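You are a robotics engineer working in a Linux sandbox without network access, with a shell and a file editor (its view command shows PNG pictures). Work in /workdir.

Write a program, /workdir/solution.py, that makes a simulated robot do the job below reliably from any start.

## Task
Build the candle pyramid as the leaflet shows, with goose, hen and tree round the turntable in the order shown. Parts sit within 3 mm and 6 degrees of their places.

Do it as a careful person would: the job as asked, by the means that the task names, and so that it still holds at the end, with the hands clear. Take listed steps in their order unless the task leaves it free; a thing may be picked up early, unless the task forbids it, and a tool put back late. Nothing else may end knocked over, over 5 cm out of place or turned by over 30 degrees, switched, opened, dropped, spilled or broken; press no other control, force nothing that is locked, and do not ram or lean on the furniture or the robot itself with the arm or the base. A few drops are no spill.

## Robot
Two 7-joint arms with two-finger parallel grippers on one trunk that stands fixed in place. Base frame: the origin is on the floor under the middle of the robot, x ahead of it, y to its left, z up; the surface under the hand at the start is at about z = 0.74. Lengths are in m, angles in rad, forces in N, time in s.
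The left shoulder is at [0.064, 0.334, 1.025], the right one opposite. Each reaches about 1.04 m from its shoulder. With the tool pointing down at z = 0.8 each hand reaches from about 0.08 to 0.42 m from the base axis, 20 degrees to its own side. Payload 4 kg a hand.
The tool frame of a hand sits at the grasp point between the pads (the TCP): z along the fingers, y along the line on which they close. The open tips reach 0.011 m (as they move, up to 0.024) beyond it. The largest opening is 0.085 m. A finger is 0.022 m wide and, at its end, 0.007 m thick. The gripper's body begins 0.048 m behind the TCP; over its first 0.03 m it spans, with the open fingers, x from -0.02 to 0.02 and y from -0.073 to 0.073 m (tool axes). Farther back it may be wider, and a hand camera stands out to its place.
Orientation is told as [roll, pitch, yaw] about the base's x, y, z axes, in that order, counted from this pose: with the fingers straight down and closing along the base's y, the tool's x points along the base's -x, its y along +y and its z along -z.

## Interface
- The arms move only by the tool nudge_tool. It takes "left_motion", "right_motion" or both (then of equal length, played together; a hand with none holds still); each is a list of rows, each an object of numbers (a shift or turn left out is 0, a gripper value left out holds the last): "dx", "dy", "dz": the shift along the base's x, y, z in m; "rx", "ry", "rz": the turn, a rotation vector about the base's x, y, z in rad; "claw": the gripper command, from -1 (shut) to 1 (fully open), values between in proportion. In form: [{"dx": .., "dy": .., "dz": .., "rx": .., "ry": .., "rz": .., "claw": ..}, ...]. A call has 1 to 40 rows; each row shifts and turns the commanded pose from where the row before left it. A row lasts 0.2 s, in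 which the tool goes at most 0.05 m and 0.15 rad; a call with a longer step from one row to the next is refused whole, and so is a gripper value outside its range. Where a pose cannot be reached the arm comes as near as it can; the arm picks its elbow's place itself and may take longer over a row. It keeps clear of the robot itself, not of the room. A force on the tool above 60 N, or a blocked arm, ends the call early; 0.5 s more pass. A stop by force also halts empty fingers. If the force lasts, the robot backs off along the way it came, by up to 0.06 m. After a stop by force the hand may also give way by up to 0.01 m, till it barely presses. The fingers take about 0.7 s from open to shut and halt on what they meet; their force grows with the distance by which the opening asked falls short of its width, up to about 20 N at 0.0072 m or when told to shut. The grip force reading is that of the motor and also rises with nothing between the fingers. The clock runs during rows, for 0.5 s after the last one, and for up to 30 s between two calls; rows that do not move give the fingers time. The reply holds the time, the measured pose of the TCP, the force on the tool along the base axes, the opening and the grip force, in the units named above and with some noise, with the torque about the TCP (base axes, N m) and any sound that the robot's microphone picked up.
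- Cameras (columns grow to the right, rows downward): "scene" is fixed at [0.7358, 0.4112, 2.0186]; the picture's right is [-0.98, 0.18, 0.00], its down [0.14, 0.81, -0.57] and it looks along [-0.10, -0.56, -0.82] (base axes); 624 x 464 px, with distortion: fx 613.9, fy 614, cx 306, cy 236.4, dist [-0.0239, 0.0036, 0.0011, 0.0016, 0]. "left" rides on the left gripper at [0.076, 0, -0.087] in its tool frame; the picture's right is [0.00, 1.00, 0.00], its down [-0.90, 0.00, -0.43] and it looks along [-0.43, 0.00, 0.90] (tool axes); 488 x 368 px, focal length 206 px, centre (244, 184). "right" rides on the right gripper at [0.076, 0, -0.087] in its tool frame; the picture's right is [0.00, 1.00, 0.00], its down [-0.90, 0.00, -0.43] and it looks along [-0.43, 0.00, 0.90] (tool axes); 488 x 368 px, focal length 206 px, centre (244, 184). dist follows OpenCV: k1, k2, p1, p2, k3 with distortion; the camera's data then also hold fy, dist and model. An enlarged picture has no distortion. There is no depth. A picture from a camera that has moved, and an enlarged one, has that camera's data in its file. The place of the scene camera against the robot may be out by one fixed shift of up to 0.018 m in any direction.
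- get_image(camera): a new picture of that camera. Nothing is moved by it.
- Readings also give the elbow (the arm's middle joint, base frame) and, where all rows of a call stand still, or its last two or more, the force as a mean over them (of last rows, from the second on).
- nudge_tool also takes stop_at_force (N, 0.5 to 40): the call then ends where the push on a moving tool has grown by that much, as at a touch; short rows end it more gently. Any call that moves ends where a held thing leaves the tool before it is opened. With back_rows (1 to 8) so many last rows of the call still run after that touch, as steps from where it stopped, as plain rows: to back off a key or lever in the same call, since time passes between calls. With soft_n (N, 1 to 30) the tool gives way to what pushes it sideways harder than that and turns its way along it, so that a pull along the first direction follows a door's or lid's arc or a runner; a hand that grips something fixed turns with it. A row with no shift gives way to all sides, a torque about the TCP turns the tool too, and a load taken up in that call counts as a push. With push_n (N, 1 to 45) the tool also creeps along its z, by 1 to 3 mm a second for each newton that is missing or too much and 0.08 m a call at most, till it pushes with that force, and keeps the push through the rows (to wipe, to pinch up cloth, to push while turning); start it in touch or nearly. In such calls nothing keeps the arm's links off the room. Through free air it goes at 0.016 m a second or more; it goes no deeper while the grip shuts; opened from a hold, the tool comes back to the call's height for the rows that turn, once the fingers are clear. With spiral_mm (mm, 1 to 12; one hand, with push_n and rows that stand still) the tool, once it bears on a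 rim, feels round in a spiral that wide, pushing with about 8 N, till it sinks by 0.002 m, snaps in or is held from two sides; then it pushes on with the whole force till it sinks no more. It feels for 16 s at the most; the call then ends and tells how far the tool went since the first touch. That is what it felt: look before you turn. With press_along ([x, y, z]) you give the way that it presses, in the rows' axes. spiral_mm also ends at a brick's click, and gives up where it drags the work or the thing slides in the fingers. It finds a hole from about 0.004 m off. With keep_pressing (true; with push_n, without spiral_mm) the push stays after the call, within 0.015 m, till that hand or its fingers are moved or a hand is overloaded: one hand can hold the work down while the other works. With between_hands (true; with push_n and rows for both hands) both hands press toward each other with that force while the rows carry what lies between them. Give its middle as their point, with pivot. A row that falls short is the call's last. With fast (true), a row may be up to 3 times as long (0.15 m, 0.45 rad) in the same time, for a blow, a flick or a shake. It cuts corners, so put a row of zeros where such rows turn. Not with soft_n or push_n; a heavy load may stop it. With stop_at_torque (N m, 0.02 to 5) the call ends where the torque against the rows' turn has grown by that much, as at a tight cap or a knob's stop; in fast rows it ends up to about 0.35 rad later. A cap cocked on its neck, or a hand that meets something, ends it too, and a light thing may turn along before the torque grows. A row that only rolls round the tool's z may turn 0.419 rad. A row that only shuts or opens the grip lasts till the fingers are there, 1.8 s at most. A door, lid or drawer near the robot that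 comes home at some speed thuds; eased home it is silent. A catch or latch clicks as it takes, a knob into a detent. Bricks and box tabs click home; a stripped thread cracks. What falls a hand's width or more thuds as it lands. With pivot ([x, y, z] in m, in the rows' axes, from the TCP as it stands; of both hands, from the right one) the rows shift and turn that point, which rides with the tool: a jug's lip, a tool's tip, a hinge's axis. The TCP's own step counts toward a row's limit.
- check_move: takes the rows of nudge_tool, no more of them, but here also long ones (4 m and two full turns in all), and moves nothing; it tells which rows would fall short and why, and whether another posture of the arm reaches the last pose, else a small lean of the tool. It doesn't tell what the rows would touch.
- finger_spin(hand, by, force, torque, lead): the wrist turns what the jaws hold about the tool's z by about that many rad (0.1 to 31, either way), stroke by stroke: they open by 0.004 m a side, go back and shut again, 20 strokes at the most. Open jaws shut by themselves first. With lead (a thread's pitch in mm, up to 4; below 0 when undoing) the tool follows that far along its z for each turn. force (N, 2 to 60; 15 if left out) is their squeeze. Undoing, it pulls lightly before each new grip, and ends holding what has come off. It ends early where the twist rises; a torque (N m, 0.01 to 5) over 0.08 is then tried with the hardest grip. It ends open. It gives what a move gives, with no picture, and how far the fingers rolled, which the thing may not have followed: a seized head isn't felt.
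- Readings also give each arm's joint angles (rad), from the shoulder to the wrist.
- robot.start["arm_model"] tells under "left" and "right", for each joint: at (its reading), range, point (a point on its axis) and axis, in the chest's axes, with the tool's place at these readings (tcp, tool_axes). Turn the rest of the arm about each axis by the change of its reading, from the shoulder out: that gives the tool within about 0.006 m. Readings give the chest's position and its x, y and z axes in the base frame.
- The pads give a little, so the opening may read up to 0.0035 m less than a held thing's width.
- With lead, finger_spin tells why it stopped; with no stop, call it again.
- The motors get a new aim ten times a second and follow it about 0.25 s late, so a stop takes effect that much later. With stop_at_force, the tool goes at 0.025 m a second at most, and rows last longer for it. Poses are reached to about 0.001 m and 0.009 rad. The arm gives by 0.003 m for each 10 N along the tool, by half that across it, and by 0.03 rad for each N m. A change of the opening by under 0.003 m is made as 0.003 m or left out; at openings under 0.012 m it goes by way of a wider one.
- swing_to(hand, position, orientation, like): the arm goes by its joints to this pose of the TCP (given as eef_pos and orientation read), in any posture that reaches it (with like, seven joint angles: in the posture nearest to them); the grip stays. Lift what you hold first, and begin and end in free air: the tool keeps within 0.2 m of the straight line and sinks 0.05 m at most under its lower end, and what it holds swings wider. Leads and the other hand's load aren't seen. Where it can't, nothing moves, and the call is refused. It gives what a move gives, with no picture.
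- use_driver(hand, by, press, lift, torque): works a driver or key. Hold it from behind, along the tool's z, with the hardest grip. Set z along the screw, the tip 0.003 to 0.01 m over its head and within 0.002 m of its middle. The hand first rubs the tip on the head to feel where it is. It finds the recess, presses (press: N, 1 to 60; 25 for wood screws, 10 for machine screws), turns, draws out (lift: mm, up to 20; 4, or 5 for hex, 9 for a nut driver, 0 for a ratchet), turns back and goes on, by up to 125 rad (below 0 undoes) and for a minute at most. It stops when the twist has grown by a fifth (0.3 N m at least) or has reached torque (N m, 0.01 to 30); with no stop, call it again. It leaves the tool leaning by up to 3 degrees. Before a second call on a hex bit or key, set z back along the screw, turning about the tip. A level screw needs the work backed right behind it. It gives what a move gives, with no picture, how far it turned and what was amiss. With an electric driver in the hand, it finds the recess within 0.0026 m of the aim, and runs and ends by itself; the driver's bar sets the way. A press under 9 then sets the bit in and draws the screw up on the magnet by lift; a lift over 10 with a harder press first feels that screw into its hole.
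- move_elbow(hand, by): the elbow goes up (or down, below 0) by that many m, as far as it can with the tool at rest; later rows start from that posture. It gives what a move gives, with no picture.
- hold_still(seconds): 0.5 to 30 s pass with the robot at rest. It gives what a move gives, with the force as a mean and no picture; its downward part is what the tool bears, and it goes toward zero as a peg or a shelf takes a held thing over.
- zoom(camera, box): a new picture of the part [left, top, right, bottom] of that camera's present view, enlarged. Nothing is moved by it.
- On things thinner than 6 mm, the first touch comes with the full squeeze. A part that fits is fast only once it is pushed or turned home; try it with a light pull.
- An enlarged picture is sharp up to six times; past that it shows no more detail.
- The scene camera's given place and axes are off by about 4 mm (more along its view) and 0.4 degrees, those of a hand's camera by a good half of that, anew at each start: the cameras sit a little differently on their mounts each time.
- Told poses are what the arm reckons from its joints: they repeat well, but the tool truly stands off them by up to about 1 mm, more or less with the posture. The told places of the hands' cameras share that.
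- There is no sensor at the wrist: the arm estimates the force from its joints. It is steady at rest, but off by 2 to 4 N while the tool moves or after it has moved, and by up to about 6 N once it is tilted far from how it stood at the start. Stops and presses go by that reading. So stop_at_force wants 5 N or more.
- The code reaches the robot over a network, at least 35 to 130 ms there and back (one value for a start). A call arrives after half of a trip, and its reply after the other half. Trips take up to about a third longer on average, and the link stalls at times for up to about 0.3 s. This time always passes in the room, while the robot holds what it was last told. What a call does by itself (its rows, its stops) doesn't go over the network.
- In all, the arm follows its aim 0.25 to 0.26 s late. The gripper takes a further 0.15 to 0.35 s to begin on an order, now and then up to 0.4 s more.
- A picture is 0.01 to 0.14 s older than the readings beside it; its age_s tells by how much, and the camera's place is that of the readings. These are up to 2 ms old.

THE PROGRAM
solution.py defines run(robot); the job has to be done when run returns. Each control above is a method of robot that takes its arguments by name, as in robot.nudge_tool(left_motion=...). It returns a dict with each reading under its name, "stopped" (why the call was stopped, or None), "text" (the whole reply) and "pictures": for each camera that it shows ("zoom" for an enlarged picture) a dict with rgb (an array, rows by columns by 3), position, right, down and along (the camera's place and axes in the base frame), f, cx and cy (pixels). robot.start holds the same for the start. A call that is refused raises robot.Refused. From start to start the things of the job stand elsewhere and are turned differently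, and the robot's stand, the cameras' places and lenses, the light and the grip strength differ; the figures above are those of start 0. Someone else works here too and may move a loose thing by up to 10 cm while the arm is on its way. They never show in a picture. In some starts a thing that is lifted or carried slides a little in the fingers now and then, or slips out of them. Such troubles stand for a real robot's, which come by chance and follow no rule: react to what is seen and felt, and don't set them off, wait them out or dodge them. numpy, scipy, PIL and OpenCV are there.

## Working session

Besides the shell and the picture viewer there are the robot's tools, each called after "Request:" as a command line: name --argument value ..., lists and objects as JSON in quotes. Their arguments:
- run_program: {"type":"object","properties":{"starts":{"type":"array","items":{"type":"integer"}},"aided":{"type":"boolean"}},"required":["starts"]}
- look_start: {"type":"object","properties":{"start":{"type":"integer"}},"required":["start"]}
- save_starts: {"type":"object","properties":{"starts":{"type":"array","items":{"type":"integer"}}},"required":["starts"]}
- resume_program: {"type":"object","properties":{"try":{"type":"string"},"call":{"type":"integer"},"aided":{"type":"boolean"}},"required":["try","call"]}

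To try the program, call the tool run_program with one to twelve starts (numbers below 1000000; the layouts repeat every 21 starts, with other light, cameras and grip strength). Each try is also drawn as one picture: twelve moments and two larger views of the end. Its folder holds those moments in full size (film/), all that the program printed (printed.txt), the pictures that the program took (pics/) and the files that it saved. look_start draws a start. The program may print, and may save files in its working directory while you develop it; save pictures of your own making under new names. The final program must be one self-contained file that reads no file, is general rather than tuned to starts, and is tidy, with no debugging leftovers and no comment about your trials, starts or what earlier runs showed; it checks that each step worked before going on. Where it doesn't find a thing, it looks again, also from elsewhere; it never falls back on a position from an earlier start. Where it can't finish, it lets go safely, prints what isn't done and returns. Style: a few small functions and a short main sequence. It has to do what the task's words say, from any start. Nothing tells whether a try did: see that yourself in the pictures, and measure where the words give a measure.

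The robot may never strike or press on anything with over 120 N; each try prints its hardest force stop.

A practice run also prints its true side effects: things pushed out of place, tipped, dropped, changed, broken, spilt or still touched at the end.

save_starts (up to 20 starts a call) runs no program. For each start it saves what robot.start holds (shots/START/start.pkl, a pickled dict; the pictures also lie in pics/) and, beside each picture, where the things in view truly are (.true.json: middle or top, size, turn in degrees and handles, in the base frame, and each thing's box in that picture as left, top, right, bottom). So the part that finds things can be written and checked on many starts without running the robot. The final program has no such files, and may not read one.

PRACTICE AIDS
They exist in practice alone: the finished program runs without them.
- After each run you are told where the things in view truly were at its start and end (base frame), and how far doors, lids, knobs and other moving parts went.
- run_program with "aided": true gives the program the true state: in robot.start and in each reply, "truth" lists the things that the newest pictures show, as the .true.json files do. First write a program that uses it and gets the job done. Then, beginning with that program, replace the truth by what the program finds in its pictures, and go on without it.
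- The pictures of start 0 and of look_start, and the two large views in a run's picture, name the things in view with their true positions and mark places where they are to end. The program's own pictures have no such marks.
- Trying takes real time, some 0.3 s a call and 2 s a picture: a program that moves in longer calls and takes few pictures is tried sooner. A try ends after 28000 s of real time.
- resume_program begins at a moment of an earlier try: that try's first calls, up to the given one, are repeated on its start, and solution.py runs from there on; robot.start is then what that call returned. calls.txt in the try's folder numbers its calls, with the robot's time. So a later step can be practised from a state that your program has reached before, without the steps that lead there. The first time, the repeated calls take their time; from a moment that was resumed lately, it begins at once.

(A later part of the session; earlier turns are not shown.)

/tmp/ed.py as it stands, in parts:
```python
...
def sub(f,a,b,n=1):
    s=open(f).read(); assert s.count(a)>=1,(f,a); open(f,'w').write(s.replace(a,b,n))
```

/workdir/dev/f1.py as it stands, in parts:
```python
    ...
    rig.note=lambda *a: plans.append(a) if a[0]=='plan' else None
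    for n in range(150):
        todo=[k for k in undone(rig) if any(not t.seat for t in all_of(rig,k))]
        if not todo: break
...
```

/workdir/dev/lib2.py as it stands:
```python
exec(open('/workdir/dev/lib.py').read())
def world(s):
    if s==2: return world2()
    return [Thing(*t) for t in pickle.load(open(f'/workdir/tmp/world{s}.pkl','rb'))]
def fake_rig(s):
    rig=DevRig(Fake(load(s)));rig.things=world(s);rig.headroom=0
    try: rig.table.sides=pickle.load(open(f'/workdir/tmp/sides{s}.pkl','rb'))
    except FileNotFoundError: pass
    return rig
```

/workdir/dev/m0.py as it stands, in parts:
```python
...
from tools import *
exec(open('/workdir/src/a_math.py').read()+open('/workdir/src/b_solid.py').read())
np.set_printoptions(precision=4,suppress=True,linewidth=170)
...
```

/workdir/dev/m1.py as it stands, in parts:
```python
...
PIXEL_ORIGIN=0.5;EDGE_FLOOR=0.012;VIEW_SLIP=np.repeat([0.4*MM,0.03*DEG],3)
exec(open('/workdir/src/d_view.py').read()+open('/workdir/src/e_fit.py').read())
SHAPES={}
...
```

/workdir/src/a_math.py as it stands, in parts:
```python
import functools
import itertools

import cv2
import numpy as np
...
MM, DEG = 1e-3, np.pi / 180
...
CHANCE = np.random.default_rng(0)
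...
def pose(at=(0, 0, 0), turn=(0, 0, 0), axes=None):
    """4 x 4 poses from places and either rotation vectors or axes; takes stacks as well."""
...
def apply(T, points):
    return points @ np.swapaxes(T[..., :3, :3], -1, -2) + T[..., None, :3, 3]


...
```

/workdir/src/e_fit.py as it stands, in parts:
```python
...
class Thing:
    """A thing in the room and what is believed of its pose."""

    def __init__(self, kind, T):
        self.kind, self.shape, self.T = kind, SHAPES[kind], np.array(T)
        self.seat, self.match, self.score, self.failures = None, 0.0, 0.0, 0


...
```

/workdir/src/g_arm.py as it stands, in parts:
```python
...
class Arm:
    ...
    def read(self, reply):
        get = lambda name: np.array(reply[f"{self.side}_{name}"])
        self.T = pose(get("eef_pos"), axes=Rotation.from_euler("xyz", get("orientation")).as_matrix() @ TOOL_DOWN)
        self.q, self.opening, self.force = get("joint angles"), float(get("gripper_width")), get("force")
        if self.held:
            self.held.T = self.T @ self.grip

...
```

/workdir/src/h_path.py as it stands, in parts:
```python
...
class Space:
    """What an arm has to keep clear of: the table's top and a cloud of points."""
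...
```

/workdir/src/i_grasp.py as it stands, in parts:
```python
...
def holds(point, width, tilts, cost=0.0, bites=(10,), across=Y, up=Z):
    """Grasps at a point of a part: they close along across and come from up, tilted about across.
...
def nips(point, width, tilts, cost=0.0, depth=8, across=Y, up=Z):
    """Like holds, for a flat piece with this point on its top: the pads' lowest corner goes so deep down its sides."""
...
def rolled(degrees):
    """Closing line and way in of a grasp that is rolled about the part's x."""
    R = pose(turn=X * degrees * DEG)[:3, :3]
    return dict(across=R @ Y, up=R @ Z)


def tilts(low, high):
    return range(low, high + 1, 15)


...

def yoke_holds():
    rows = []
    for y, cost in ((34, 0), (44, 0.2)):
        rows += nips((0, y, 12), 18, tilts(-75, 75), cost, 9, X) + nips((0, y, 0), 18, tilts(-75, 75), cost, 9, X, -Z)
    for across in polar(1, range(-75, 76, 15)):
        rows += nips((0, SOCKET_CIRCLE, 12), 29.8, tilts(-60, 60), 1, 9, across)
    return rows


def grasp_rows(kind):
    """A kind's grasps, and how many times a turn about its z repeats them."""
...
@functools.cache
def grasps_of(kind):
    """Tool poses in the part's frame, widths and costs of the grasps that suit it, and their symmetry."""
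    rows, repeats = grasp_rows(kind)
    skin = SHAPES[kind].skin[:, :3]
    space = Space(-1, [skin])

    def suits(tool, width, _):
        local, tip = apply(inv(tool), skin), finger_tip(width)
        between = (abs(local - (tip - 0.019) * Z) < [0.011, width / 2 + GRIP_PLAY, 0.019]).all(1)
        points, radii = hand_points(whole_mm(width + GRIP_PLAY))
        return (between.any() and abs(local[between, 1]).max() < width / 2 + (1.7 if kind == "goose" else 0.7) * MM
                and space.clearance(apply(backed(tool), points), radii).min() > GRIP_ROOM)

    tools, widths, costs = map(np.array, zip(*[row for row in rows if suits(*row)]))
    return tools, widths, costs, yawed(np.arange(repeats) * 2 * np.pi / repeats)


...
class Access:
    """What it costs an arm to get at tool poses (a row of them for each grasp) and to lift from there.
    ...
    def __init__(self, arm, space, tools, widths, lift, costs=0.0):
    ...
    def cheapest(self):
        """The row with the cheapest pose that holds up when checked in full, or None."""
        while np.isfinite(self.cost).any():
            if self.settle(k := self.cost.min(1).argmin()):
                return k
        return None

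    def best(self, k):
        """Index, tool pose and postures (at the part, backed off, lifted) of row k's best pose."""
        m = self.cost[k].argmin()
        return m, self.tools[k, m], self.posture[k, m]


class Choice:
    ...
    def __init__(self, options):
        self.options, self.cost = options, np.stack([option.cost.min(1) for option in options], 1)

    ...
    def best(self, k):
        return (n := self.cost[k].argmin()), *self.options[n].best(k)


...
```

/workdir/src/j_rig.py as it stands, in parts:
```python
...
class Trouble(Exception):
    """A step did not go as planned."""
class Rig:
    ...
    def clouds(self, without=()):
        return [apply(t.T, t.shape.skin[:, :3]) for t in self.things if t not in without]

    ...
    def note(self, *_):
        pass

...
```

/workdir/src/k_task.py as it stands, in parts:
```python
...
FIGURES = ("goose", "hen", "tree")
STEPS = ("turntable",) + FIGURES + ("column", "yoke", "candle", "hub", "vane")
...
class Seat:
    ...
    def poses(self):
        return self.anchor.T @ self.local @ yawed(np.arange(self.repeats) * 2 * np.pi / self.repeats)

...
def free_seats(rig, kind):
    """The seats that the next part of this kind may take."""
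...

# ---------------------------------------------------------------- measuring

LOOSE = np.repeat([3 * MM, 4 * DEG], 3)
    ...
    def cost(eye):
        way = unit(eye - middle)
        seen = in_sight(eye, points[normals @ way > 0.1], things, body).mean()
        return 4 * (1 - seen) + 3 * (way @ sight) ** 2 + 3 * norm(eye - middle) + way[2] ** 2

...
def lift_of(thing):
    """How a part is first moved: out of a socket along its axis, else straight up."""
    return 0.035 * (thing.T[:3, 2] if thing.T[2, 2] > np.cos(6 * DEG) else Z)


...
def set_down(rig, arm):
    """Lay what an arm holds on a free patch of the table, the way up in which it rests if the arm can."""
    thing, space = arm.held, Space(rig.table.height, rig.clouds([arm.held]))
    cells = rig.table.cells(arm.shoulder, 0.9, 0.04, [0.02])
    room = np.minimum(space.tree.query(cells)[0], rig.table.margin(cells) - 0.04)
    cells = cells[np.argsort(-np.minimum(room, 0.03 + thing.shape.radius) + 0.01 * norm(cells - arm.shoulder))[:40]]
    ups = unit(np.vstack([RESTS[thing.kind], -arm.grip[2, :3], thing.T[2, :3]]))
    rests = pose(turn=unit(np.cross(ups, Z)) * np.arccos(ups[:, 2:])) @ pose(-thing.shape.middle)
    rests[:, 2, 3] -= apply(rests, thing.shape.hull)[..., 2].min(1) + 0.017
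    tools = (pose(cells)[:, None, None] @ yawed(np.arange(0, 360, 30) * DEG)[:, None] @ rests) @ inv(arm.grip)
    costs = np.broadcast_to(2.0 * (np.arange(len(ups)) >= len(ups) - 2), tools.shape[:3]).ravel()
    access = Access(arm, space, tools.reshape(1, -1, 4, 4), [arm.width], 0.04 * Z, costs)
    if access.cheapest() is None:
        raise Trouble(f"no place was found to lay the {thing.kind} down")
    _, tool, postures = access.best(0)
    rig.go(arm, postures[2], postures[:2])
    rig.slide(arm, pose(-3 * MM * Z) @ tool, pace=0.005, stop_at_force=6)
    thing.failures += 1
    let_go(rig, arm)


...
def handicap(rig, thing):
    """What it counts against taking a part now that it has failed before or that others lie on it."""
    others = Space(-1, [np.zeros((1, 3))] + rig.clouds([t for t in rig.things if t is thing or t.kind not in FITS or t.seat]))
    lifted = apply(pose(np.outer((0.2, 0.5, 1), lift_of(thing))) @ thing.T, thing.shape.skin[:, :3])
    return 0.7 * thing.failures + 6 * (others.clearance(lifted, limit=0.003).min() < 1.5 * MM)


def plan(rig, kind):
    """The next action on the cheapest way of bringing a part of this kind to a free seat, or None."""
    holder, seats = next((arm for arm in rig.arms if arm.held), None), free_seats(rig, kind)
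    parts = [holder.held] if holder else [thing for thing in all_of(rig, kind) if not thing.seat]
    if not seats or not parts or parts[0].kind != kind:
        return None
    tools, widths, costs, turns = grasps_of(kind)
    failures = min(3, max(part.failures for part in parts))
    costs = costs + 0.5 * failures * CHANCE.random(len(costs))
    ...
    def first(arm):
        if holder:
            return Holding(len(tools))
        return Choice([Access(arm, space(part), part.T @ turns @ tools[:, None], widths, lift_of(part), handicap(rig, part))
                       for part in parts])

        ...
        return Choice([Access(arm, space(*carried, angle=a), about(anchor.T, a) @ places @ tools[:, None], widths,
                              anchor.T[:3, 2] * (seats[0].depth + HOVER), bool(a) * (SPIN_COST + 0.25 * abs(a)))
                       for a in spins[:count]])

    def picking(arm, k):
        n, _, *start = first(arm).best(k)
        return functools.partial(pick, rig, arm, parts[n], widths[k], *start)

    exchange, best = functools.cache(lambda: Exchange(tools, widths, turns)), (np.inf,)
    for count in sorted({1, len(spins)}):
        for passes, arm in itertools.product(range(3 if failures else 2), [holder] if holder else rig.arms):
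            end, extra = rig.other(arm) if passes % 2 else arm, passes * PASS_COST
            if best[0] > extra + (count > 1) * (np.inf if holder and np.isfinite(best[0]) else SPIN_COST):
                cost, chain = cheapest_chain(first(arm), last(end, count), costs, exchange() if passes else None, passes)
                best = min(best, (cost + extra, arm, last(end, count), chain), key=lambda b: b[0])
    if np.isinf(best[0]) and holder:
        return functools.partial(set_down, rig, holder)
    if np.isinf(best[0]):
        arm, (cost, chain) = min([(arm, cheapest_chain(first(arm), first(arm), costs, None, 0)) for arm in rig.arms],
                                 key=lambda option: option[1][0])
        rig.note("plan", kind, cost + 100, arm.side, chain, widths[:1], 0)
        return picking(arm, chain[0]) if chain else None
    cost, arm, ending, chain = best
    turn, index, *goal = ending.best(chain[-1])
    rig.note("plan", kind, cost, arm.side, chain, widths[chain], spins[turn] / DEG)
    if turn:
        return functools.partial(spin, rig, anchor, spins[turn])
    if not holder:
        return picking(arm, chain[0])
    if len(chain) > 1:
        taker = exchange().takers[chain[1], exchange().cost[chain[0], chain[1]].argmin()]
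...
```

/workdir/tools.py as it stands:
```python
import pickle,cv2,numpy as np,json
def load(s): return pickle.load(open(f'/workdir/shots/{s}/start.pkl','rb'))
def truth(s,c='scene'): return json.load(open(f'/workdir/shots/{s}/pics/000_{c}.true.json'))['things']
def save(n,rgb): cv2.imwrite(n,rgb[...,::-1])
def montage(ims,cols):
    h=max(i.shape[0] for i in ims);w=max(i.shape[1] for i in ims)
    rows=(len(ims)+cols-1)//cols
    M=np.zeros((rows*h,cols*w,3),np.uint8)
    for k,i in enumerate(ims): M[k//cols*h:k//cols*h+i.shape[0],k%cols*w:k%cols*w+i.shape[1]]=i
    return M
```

View /workdir/tmp/w2.png

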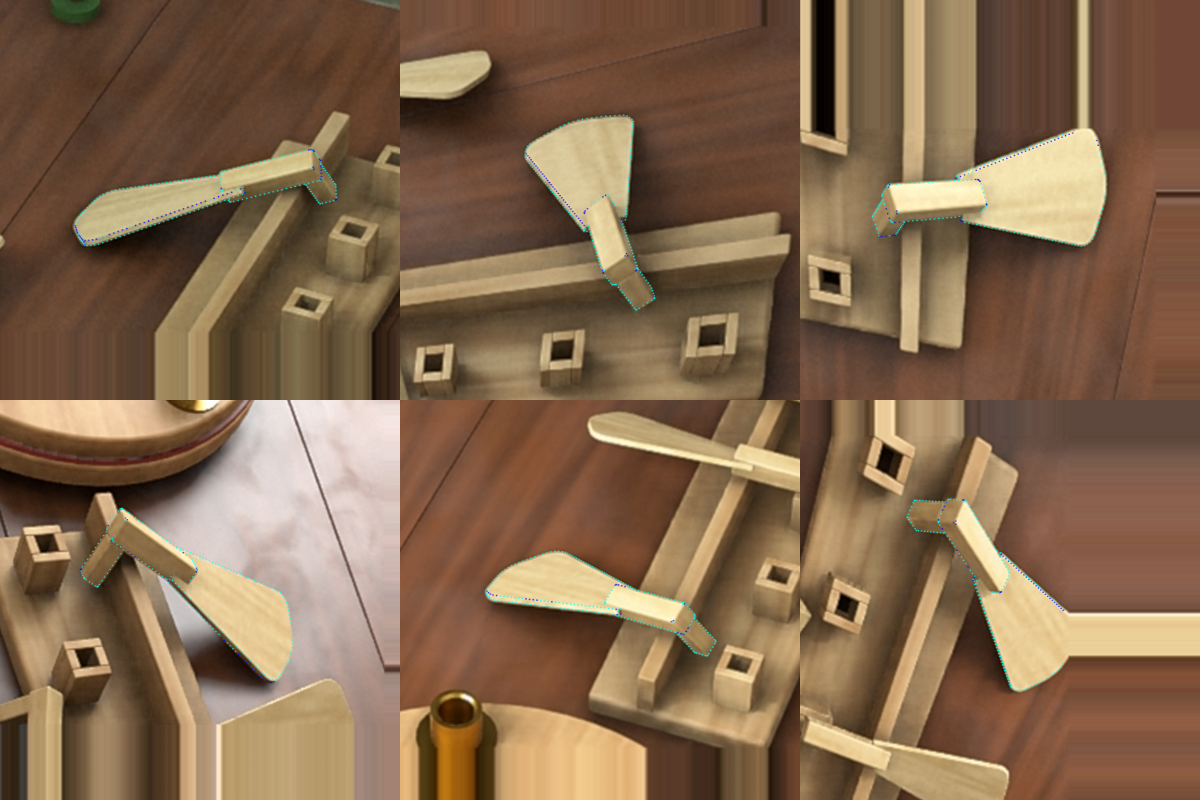

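```bash
cd /workdir && python3 - <<'EOF'
exec(open('/workdir/dev/ed.py').read())
I='/workdir/src/i_grasp.py'
sub(I,'''def yoke_holds():''','''def awkward_vane_holds():
    """Shallow, far-out and cornerwise grasps, good enough to fetch a vane from where no other will do."""
    rows = []
    for roll, askew in itertools.product(range(0, 360, 90), (0, 32, 45, 58)):
        way, width = rolled(roll + askew), 8.35 * (np.cos(askew * DEG) + np.sin(askew * DEG)) + 2
        for x, depth in ((17, width / 2 + 3.5), (12, width / 2 + 3.5)) if askew else ((1, 7), (7, 5.5), (14, 5), (21, 5.5)):
            rows += nips(way["up"] * width / 2 + (x, 0, 5.25), width, tilts(-60, 60), 2 + bool(askew), depth, **way)
    for angle, side, z in itertools.product(range(0, 360, 15), (-7, 7), (-10, -14)):
        aside = pose(turn=X * angle * DEG)[:3, 1]
        rows += holds(z * Z + side * aside, 7.8, [angle], 2.5, (3.5,), X)
    return rows


def yoke_holds():''')
sub(I,'''def grasps_of(kind):
    """Tool poses in the part's frame, widths and costs of the grasps that suit it, and their symmetry."""
    rows, repeats = grasp_rows(kind)
''','''def grasps_of(kind, awkward=False):
    """Tool poses in the part's frame, widths and costs of the grasps that suit it, and their symmetry."""
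    rows, repeats = grasp_rows(kind)
    rows += awkward_vane_holds() if awkward and kind == "vane" else []
''')
K='/workdir/src/k_task.py'
s=open(K).read()
i=s.index("    if np.isinf(best[0]) and holder:");j=s.index("    cost, arm, ending, chain = best")
s=s[:i]+'''    if np.isinf(best[0]):
        return functools.partial(set_down, rig, holder) if holder else fetch(rig, parts)
'''+s[j:]
i=s.index("    def picking(arm, k):");j=s.index("    exchange, best = functools")
s=s[:i]+s[j:]
s=s.replace('''        return picking(arm, chain[0])
''','''        n, _, *start = first(arm).best(chain[0])
        return functools.partial(pick, rig, arm, parts[n], widths[chain[0]], *start)
''')
s=s.replace('''def plan(rig, kind):''','''def fetch(rig, parts, clouds=None):
    """The action that picks one of these parts up in any way at all (among other things than now, if given), or None."""
    (tools, widths, costs, turns), options = grasps_of(parts[0].kind, True), []
    for part, arm in itertools.product(parts, rig.arms):
        noise = 0.5 * part.failures * CHANCE.random(len(costs))
        access = Access(arm, Space(rig.table.height, clouds or rig.clouds([part])), part.T @ turns @ tools[:, None], widths,
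                        lift_of(part), (costs + noise)[:, None] + handicap(rig, part))
        if (k := access.cheapest()) is not None:
            options.append((access.cost[k].min(), functools.partial(pick, rig, arm, part, widths[k], *access.best(k)[1:])))
    rig.note("plan", parts[0].kind, min([100 + o[0] for o in options], default=999), "any", None, widths[:1], 0)
    return min(options, key=lambda option: option[0], default=(0, None))[1]


def hemmed_in(rig):
    """The loose parts that no hand will get at once the pyramid has grown as far as their step."""
    found = []
    for part in [thing for thing in rig.things if thing.kind in STEPS[1:] and not thing.seat]:
        early = STEPS[:STEPS.index(part.kind) + (part.kind == "vane")]
        things = [t for t in rig.things if t.kind not in early and t.kind != part.kind]
        things += [t for t in pyramid(rig) if t.kind in early]
        grown = [apply(t.T, t.shape.skin[:, :3] + 3 * MM * bool(t.seat) * t.shape.skin[:, 3:6]) for t in things]
        found += [] if fetch(rig, [part], grown) else [part]
    return found


def plan(rig, kind):''')
s=s.replace('''# ---------------------------------------------------------------- measuring
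''','''def pyramid(rig):
    """The parts as they will stand when all is built."""
    built = types.SimpleNamespace(things=rig.things[:1])
    for kind in STEPS:
        while seats := free_seats(built, kind):
            built.things.append(Thing(kind, seats[0].poses()[0], seats[0]))
            if kind in FIGURES:
                break
    return built.things[1:]


# ---------------------------------------------------------------- measuring
''')
s=s.replace('''    thing, space = arm.held, Space(rig.table.height, rig.clouds([arm.held]))
''','''    thing, coming = arm.held, [apply(t.T, t.shape.skin[:, :3]) for t in pyramid(rig)]
    space = Space(rig.table.height, rig.clouds([thing]) + coming)
''')
open(K,'w').write(s)
sub('/workdir/src/a_math.py','import itertools\n','import itertools\nimport types\n')
E='/workdir/src/e_fit.py'
sub(E,"def __init__(self, kind, T):","def __init__(self, kind, T, seat=None):")
sub(E,"self.failures = None, 0.0, 0.0, 0","self.failures = seat, 0.0, 0.0, 0")
sub('/workdir/dev/f1.py',"""    for n in range(150):
""","""    t0=time.time();H=hemmed_in(rig);out.append(f'hemmed {[t.kind for t in H]} {time.time()-t0:.0f}s')
    for t in H:
        try:
            a=fetch(rig,[t])
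            if not a: raise Trouble('cannot fetch')
            a();set_down(rig,next(a for a in rig.arms if a.held));out.append(f'->{t.T[:2,3].round(2)}')
        except Trouble as e:
            out.append(f'**{e}**')
            for a in rig.arms: a.held=None
    for n in range(150):
""")
EOF
export OPENBLAS_NUM_THREADS=1; (timeout 570 python3 dev/f1.py "[1,3,7,15]" > tmp/f1a.txt 2>&1 & timeout 570 python3 dev/f1.py "[10,11,16,0]" > tmp/f1b.txt 2>&1; wait); cat tmp/f1a.txt tmp/f1b.txt
```

```text
1 cpu 74 sim 622 hemmed ['vane'] 9s ->[0.6 0.5] hen:spinr(2.4,74d) vane:spinr(1.6,-54d) vane:handr(4.8)
3 cpu 248 sim 727 hemmed [] 2s hen:putl(0.7,0s+70) tree:spinr(1.5,75d) vane:putl(0.3,0s+11) vane:handr(4.2) vane:handr(4.7) vane:picka(102.4,w10) vane:handr(4.5) vane:putl(0.4,0s+72)
7 cpu 76 sim 678 hemmed [] 3s vane:handl(4.5) vane:handr(4.7) vane:spinl(7.5,-147d) vane:handl(5.1)
10 cpu 262 sim 700 hemmed [] 9s colu:putr(0.1,0s+36) colu:pickr(0.4,0s+16) colu:putr(0.2,0s+49) vane:handl(4.4,1s+26) vane:handl(4.5) vane:spinr(6.8,87d) vane:handr(4.5) vane:picka(103.6,w10) vane:handr(4.6,0s+36)
11 cpu 175 sim 739 hemmed ['yoke'] 4s **no way was found for the right arm** goos:spinl(1.6,-30d) yoke:picka(101.3) **yoke FAIL no way was found for the right arm 33s** vane:spinr(6.5,29d) vane:handr(4.5) vane:spinr(6.6,70d) vane:handr(4.5) vane:spinr(8.4,132d) vane:pickr(7.4,w2) vane:handr(4.9)
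16 cpu 76 sim 609 hemmed [] 4s vane:putl(0.2,0s+15) vane:handl(4.9) vane:spinl(7.2,-54d) vane:handl(4.9) vane:picka(103.4,w10) **vane FAIL no way was found to spin the hub 1s**
```

```bash
cd /workdir; ls; wc -l src/*.py dev/lib.py dev/lib2.py dev/f1.py
```

```text
__pycache__
dev
kin_probe.py
notes.txt
pics
runs
shots
solution.py
src
start0
tmp
tools.py
    91 src/a_math.py
   129 src/b_solid.py
   118 src/c_shapes.py
   108 src/d_view.py
    91 src/e_fit.py
   307 src/f_find.py
   166 src/g_arm.py
    95 src/h_path.py
   252 src/i_grasp.py
   229 src/j_rig.py
   436 src/k_task.py
   203 src/l_survey.py
    63 src/m_main.py
    74 dev/lib.py
     9 dev/lib2.py
    42 dev/f1.py
  2413 total
```

```bash
cd /workdir; cat src/a_*.py src/b_*.py src/c_*.py
```

```text
import functools
import itertools
import types

import cv2
import numpy as np
from scipy.sparse.csgraph import dijkstra
from scipy.spatial import ConvexHull, cKDTree
from scipy.spatial.transform import Rotation

MM, DEG = 1e-3, np.pi / 180
X, Y, Z = np.eye(3)
CHANCE = np.random.default_rng(0)

TABLE = 0.74                                        # rough height of the table's top
PIXEL_ORIGIN = 0.5                                  # told centres count from the first pixel's corner
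EDGE_FLOOR = 0.012                                  # weakest step of log colour that counts as an edge
SURE = 0.6                                          # share of a thing's edges that must be seen to believe in it
DOUBT = 0.36                                        # share under which a thing is not where it was thought to be
VIEW_SLIP = np.repeat([0.4 * MM, 0.03 * DEG], 3)    # how far a camera's pose may be out from view to view
HEADROOM = 0.24                                     # height kept over the table while things on it are unknown
TRAVEL_ROOM = 0.02                                  # room kept round the arm and its load on the way
GRIP_ROOM = 2.2 * MM                                # room kept round the fingers as they take or leave a part
GRIP_PLAY = 10 * MM                                 # how much wider than a part the fingers come at it
STAND_OFF = 0.055                                   # how far back from a part the hand stops to look
HOVER = 0.022                                       # how far over its seat's mouth a part is first held
SHUT = 1.2 * MM                                     # fingers that close further than this hold nothing
PASS_COST = 2.5                                     # what passing a part from hand to hand counts for in a plan
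SPIN_COST = 0.8                                     # what spinning the turntable or the hub first counts for
PATIENCE = 40                                       # actions without progress before giving up; setbacks count thrice
ARMS_ROOM = 0.05                                    # room that an idle arm leaves for the working one
HANDS_ROOM = 6 * MM                                 # room kept between the two hands


# ---------------------------------------------------------------- rigid motions

def norm(v):
    return np.linalg.norm(v, axis=-1)


def unit(v):
    return np.asarray(v, float) / np.maximum(norm(v), 1e-12)[..., None]


def pose(at=(0, 0, 0), turn=(0, 0, 0), axes=None):
    """4 x 4 poses from places and either rotation vectors or axes; takes stacks as well."""
    if axes is None:
        turn = np.array(turn, float)
        axes = Rotation.from_rotvec(turn.reshape(-1, 3)).as_matrix().reshape(turn.shape + (3,))
    T = np.zeros(np.broadcast_shapes(np.shape(at)[:-1], np.shape(axes)[:-2]) + (4, 4))
    T[..., :3, :3], T[..., :3, 3], T[..., 3, 3] = axes, at, 1
    return T


def yawed(angle):
    return pose(turn=np.multiply.outer(angle, Z))


def inv(T):
    back = np.swapaxes(T[..., :3, :3], -1, -2)
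    return pose(-(back @ T[..., :3, 3:])[..., 0], axes=back)


def apply(T, points):
    return points @ np.swapaxes(T[..., :3, :3], -1, -2) + T[..., None, :3, 3]


def gap(A, B):
    """Shift and rotation vector, in base axes, that take pose A to pose B."""
    R = B[..., :3, :3] @ np.swapaxes(A[..., :3, :3], -1, -2)
    turn = Rotation.from_matrix(R.reshape(-1, 3, 3)).as_rotvec().reshape(R.shape[:-1])
    return np.concatenate([B[..., :3, 3] - A[..., :3, 3], turn], -1)


def moved(T, step):
    """Pose T after a shift and a turn about its own origin, both in base axes."""
    return pose(T[..., :3, 3] + step[..., :3], axes=pose(turn=step[..., 3:])[..., :3, :3] @ T[..., :3, :3])


def about(T, angle):
    """The motion that turns everything about the z of pose T."""
    return T @ yawed(angle) @ inv(T)


def polar(radius, degrees, z=0):
    a = np.asarray(degrees) * DEG
    return np.stack(np.broadcast_arrays(radius * np.cos(a), radius * np.sin(a), z), -1)


def grid(*axes):
    return np.stack(np.meshgrid(*axes, indexing="ij"), -1).reshape(-1, len(axes)).astype(float)


# ---------------------------------------------------------------- solids (drawn in mm, kept in m)

WOOD, RED, GREEN, YELLOW, WHITE, BARE, OTHER = range(7)


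class Solid:
    """A convex piece with its faces, points along its edges and points on its skin."""

    def __init__(self, corners, colour=WOOD, spacing=2.5):
        hull = ConvexHull(np.asarray(corners, float) * MM)
        points, normals = hull.points, hull.equations[:, :3]
        self.colour, self.corners = colour, points[hull.vertices]
        self.planes = np.unique(hull.equations.round(7), axis=0)
        self.middle = (points.min(0) + points.max(0)) / 2
        self.radius = norm(points - self.middle).max()
        a, k = np.nonzero(hull.neighbors > np.arange(len(normals))[:, None])
        b = hull.neighbors[a, k]
        bend = (normals[a] * normals[b]).sum(1)
        a, b, k, bend = (v[bend < 0.99999] for v in (a, b, k, bend))
        ends = [points[hull.simplices[a, (k + j) % 3]] for j in (1, 2)]
        self.edges = edge_points(*ends, normals[a], normals[b], bend < np.cos(35 * DEG))
        self.skin = skin_points(points[hull.simplices], normals, spacing * MM)


def edge_points(start, end, left, right, sharp):
    """Rows of place, direction, both face normals, sharpness and length, about every 2 mm."""
    count = np.ceil(norm(end - start) / (2 * MM)).astype(int)
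    i = np.repeat(np.arange(len(count)), count)
    along = (np.arange(len(i)) - (np.cumsum(count) - count)[i] + 0.5) / count[i]
    run = (end - start)[i]
    return np.c_[start[i] + run * along[:, None], unit(run), left[i], right[i], sharp[i], norm(run) / count[i]]


def skin_points(triangles, normals, spacing):
    """Rows of place and normal, spread evenly over the triangles."""
    rng = np.random.default_rng(0)
    area = norm(np.cross(triangles[:, 1] - triangles[:, 0], triangles[:, 2] - triangles[:, 0])) / 2
    i = rng.choice(len(area), int(8 * area.sum() / spacing ** 2) + 8, p=area / area.sum())
    points = (rng.dirichlet([1, 1, 1], len(i))[..., None] * triangles[i]).sum(1)
    keep = np.unique(np.round(points / spacing), axis=0, return_index=True)[1]
    return np.c_[points, normals[i]][keep]


def lathe(profile, colour=WOOD, at=(0, 0, 0), sides=24, spacing=2.5):
    """Convex pieces of a turned shape; the profile lists (radius, height) from the bottom up."""
    pieces, run = [], list(profile[:2])
    for point in list(profile[2:]) + [None]:
        (r0, z0), (r1, z1) = run[-2:]
        if point is None or (r1 - r0) * (point[1] - z1) < (z1 - z0) * (point[0] - r1) - 1e-9:
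            if run[-1][1] > run[0][1]:
                rings = [polar(r, np.arange(sides) * 360 / sides, z) for r, z in run]
                pieces.append(Solid(np.vstack(rings) + at, colour, spacing))
            run = run[-1:]
        run.append(point)
    return pieces


def block(xs, ys, zs, colour=WOOD, bevel=0.0, place=np.eye(4), spacing=2.5):
    """A box between these bounds, its edges rounded by bevel."""
    low, high = np.array([xs, ys, zs], float).T
    signs = grid(*[(-1, 1)] * 3)
    rounding = unit(np.r_[np.eye(3), list(itertools.permutations([0, 1, 3 ** 0.5]))]) * bevel
    corners = (low + high) / 2 + signs[:, None] * ((high - low) / 2 - bevel + rounding)
    return [Solid(apply(place, corners.reshape(-1, 3)), colour, spacing)]


def egg(middle, radii, colour, pitch=0):
    ball = np.vstack([polar(np.cos(a), np.arange(0, 360, 22.5), np.sin(a)) for a in np.arange(-90, 91, 22.5) * DEG])
    return [Solid(apply(pose(middle, Y * pitch * DEG), ball * radii), colour)]


def taper(start, end, radii, colour):
    way = unit(np.subtract(end, start))
    across = np.array([Y, np.cross(way, Y), way])
    rings = [polar(r, np.arange(0, 360, 30)) @ across + at for r, at in zip(radii, (start, end))]
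    return [Solid(np.vstack(rings), colour)]


def rim(corners, facing=1):
    """The edge of a hole in a face that looks up (or down)."""
    start = np.asarray(corners, float) * MM
    normals = np.tile(facing * Z, (len(start), 1))
    return edge_points(start, np.roll(start, 1, 0), normals, normals, np.ones(len(start)))


def round_rim(radius, z, at=(0, 0, 0), facing=1):
    return rim(polar(radius, np.arange(0, 360, 15), z) + at, facing)


class Shape:
    """Convex solids and hole rims that make one rigid thing."""

    def __init__(self, solids, rims=()):
        self.solids = solids
        self.corners, self.rims = np.vstack([s.corners for s in solids]), np.vstack([np.empty((0, 14)), *rims])
        self.hull = self.corners[ConvexHull(self.corners).vertices]
        self.middle = (self.corners.min(0) + self.corners.max(0)) / 2
        self.radius = norm(self.corners - self.middle).max()
        edges = np.vstack([s.edges for s in solids] + [self.rims])
        self.edges = edges[~self.contains(edges[:, :3])]
        skin = np.vstack([np.c_[s.skin, np.tile([s.colour, k], (len(s.skin), 1))] for k, s in enumerate(solids)])
        if rims:
            near = self.rims[cKDTree(self.rims[:, :3]).query(skin[:, :3])[1]]
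            inward = skin[:, :3] - near[:, :3]
            skin[(abs(inward[:, 2]) < 0.1 * MM) & (np.cross(inward, near[:, 3:6])[:, 2] > 0), 6] = OTHER
        self.skin = skin[~self.contains(skin[:, :3] + 0.2 * MM * skin[:, 3:6])]

    def contains(self, points):
        inside = np.zeros(len(points), bool)
        for s in self.solids:
            near = np.nonzero(norm(points - s.middle) < s.radius)[0]
            inside[near] |= (points[near] @ s.planes[:, :3].T + s.planes[:, 3]).max(1) < -0.05 * MM
        return inside

    def hides(self, points, eye):
        """Which points, given like the eye in the shape's own frame, lie behind it."""
        hidden = np.zeros(len(points), bool)
        reach, rays = norm(points - eye), unit(points - eye)
        for s in self.solids:
            nearest = eye + rays * np.clip(rays @ (s.middle - eye), 0, reach)[:, None]
            i = np.nonzero((norm(nearest - s.middle) < s.radius) & ~hidden)[0]
            if len(i):
                slope = rays[i] @ s.planes[:, :3].T + 1e-12
                cut = -(s.planes[:, :3] @ eye + s.planes[:, 3] + 0.1 * MM) / slope
                enter = np.where(slope < 0, cut, 0).max(1)
                hidden[i] = np.maximum(enter, 0) < np.minimum(np.where(slope > 0, cut, 9).min(1), reach[i])
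        return hidden


# ---------------------------------------------------------------- the kit (z up, origin under the middle)

THIRDS = (90, 210, 330)
SIXTHS = range(0, 360, 60)
SOCKET_CIRCLE, CUP_CIRCLE, RING_CIRCLE, HOLE_CIRCLE = 74, 94, 34, 21
BLADE_ROLL = 32


def rounded(radius, top, bevel):
    a = np.arange(0, 91, 30) * DEG
    return list(zip(radius - bevel + bevel * np.cos(a), top - bevel + bevel * np.sin(a)))


def square_rim(half, z, at):
    return np.array([[-half, -half, z], [half, -half, z], [half, half, z], [-half, half, z]]) + at


def base_shape():
    solids = lathe([(118, 0), (118, 8.5)], sides=64, spacing=4)
    solids += lathe([(116.7, 12.8), (116.7, 18.3)], RED, sides=64, spacing=4)
    solids += lathe([(114, 17.3)] + rounded(114, 30, 2), sides=64, spacing=4) + lathe([(13, 30), (13, 46)], OTHER)
    rims = [round_rim(5.8, 46)]
    for a in THIRDS:
        socket, cup = polar(SOCKET_CIRCLE, a), polar(CUP_CIRCLE, a + 180)
        solids += lathe([(12, 30), (12, 43.8)], RED, socket)
        solids += lathe([(17, 30), (17, 31), (10.7, 31), (10.7, 48)], OTHER, cup)
        rims += [round_rim(6.7, 43.8, socket), round_rim(8.4, 48, cup)]
    return Shape(solids, rims)


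def turntable_shape():
    solids = lathe([(2.7, 0), (4, 1.3), (4, 16)]) + lathe([(52, 16), (52, 22)], sides=48)
    solids += lathe([(4, 22), (4, 162.7), (2.7, 164)])
    rings = polar(RING_CIRCLE, THIRDS)
    for ring in rings:
        solids += lathe([(14.7, 22), (14.7, 26)], RED, ring)
    return Shape(solids, [round_rim(11.6, 26, ring) for ring in rings])


def column_shape():
    return Shape(lathe([(3.7, 0), (5, 1.4), (5, 12), (9.5, 12), (9.5, 17), (6.3, 22), (8.2, 27.5), (6.1, 36), (7.2, 50),
                        (7.7, 64), (7.4, 80), (6.4, 96), (8.2, 102), (6.3, 107), (9.5, 112), (9.5, 117.5), (5, 117.5),
                        (5, 129.6), (3.7, 131)]))


def yoke_shape():
    solids, holes = lathe([(16.2, 0), (16.2, 12)], RED), [(6.8, (0, 0, 0))]
    for a in THIRDS:
        solids += lathe([(14.9, 0), (14.9, 12)], RED, polar(SOCKET_CIRCLE, a))
        solids += block((0, SOCKET_CIRCLE), (-9, 9), (-0.1, 12.1), RED, 1.5, yawed(a * DEG))
        holes.append((7.1, polar(SOCKET_CIRCLE, a)))
    return Shape(solids, [round_rim(r, z, at, way) for r, at in holes for z, way in ((12, 1), (0, -1))])


def hub_shape():
    solids = lathe([(12, 0), (12, 6)]) + lathe([(31, 6)] + rounded(31, 28.1, 1), sides=48)
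    solids += lathe([(7.9, 28.1), (7, 32.1), (7.9, 37), (7.9, 47.1), (2, 54)], RED)
    return Shape(solids, [rim(apply(yawed(k * DEG), square_rim(4.2, 28.1, X * HOLE_CIRCLE))) for k in SIXTHS])


def vane_shape():
    outline = [(27.9, 7.9), (93, 22.8), (98.5, 20.9), (102.8, 12.4), (106, 3)]
    blade = np.array([(x, k * y, j * 1.27) for x, y in outline for k in (1, -1) for j in (1, -1)])
    return Shape(block((-4.3, 37.7), (-5.1, 5.1), (0, 10.5), bevel=1, spacing=1.5)
                 + block((-3.9, 3.9), (-3.9, 3.9), (-19, 1), bevel=0.5, spacing=1.5)
                 + [Solid(apply(pose(5 * Z, X * BLADE_ROLL * DEG), blade), spacing=2)])


def foot(stem, top):
    return lathe([(11, 0.6), (11, 5.9)], GREEN) + lathe([(stem, 5.9), (stem, top)], OTHER)


def bird_shape(colour, girth, head, tail, tail_colour):
    solids = foot(2.4, 14) + egg((-1, 0, 21), (14.1,) + girth, colour) + egg((9.4, 0, head), (4.2,) * 3, colour)
    solids += taper((6.9, 0, 25.4), (9.4, 0, head), (4.3, 2.6), colour)
    solids += taper((-10, 0, 23.2), (-15.8, 0, tail), (6.2, 0.8), tail_colour)
    solids += taper((12.4, 0, head), (16.5, 0, head - 0.6), (2, 0.7), OTHER)
    return Shape(solids)


def stand_shape():
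    solids = block((-55, 55), (-80, 80), (0, 13.7), bevel=2, spacing=4)
    for at in grid((-30, 30), (-55, 0, 55), [0]):
        solids += lathe([(12, 13.7), (12, 27)], at=at)
    return Shape(solids)


def rack_shape():
    solids = block((-20, 60), (-160, 160), (0, 11.7), bevel=2, spacing=4)
    solids += block((31.5, 38.5), (-160, 160), (11.7, 33), bevel=1, spacing=3)
    pitches = np.arange(-2.5, 3) * 55
    for y in pitches:
        solids += block((-8.4, 8.4), (y - 8.4, y + 8.4), (11.7, 31.8), bevel=0.5)
    return Shape(solids, [rim(square_rim(4.2, 31.8, y * Y)) for y in pitches])


def tripod_shape():
    solids = []
    for a in THIRDS:
        solids += lathe([(12, 0), (12, 14)], at=polar(SOCKET_CIRCLE, a))
        solids += block((0, SOCKET_CIRCLE), (-6, 6), (0, 4), place=yawed(a * DEG))
    return Shape(solids)


SHAPES = {
    "base": base_shape(), "turntable": turntable_shape(), "column": column_shape(), "yoke": yoke_shape(),
    "hub": hub_shape(), "vane": vane_shape(), "stand": stand_shape(), "rack": rack_shape(), "tripod": tripod_shape(),
    "candle": Shape(lathe([(6, 0), (7, 1), (7, 71), (3.4, 75)], YELLOW)),
    "goose": bird_shape(WHITE, (9.9, 8.2), 46, 27.7, WHITE),
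    "hen": bird_shape(RED, (8.4, 8.7), 33.8, 29.5, OTHER),
    "tree": Shape(foot(2.7, 25) + egg((0, 0, 37), (13.4, 13.4, 13.6), GREEN)),
    "block": Shape(block((-40, 40), (-40, 40), (0, 16), bevel=2, spacing=4) + lathe([(16, 16), (16, 32)]),
                   [round_rim(5, 32)]),
    "leaflet": Shape([Solid([(x, y, z) for x, z in ((0, 0), (-3, 5), (150, 264), (155, 262), (195, 0))
                             for y in (-210, 210)], WHITE, 8)]),
}
```

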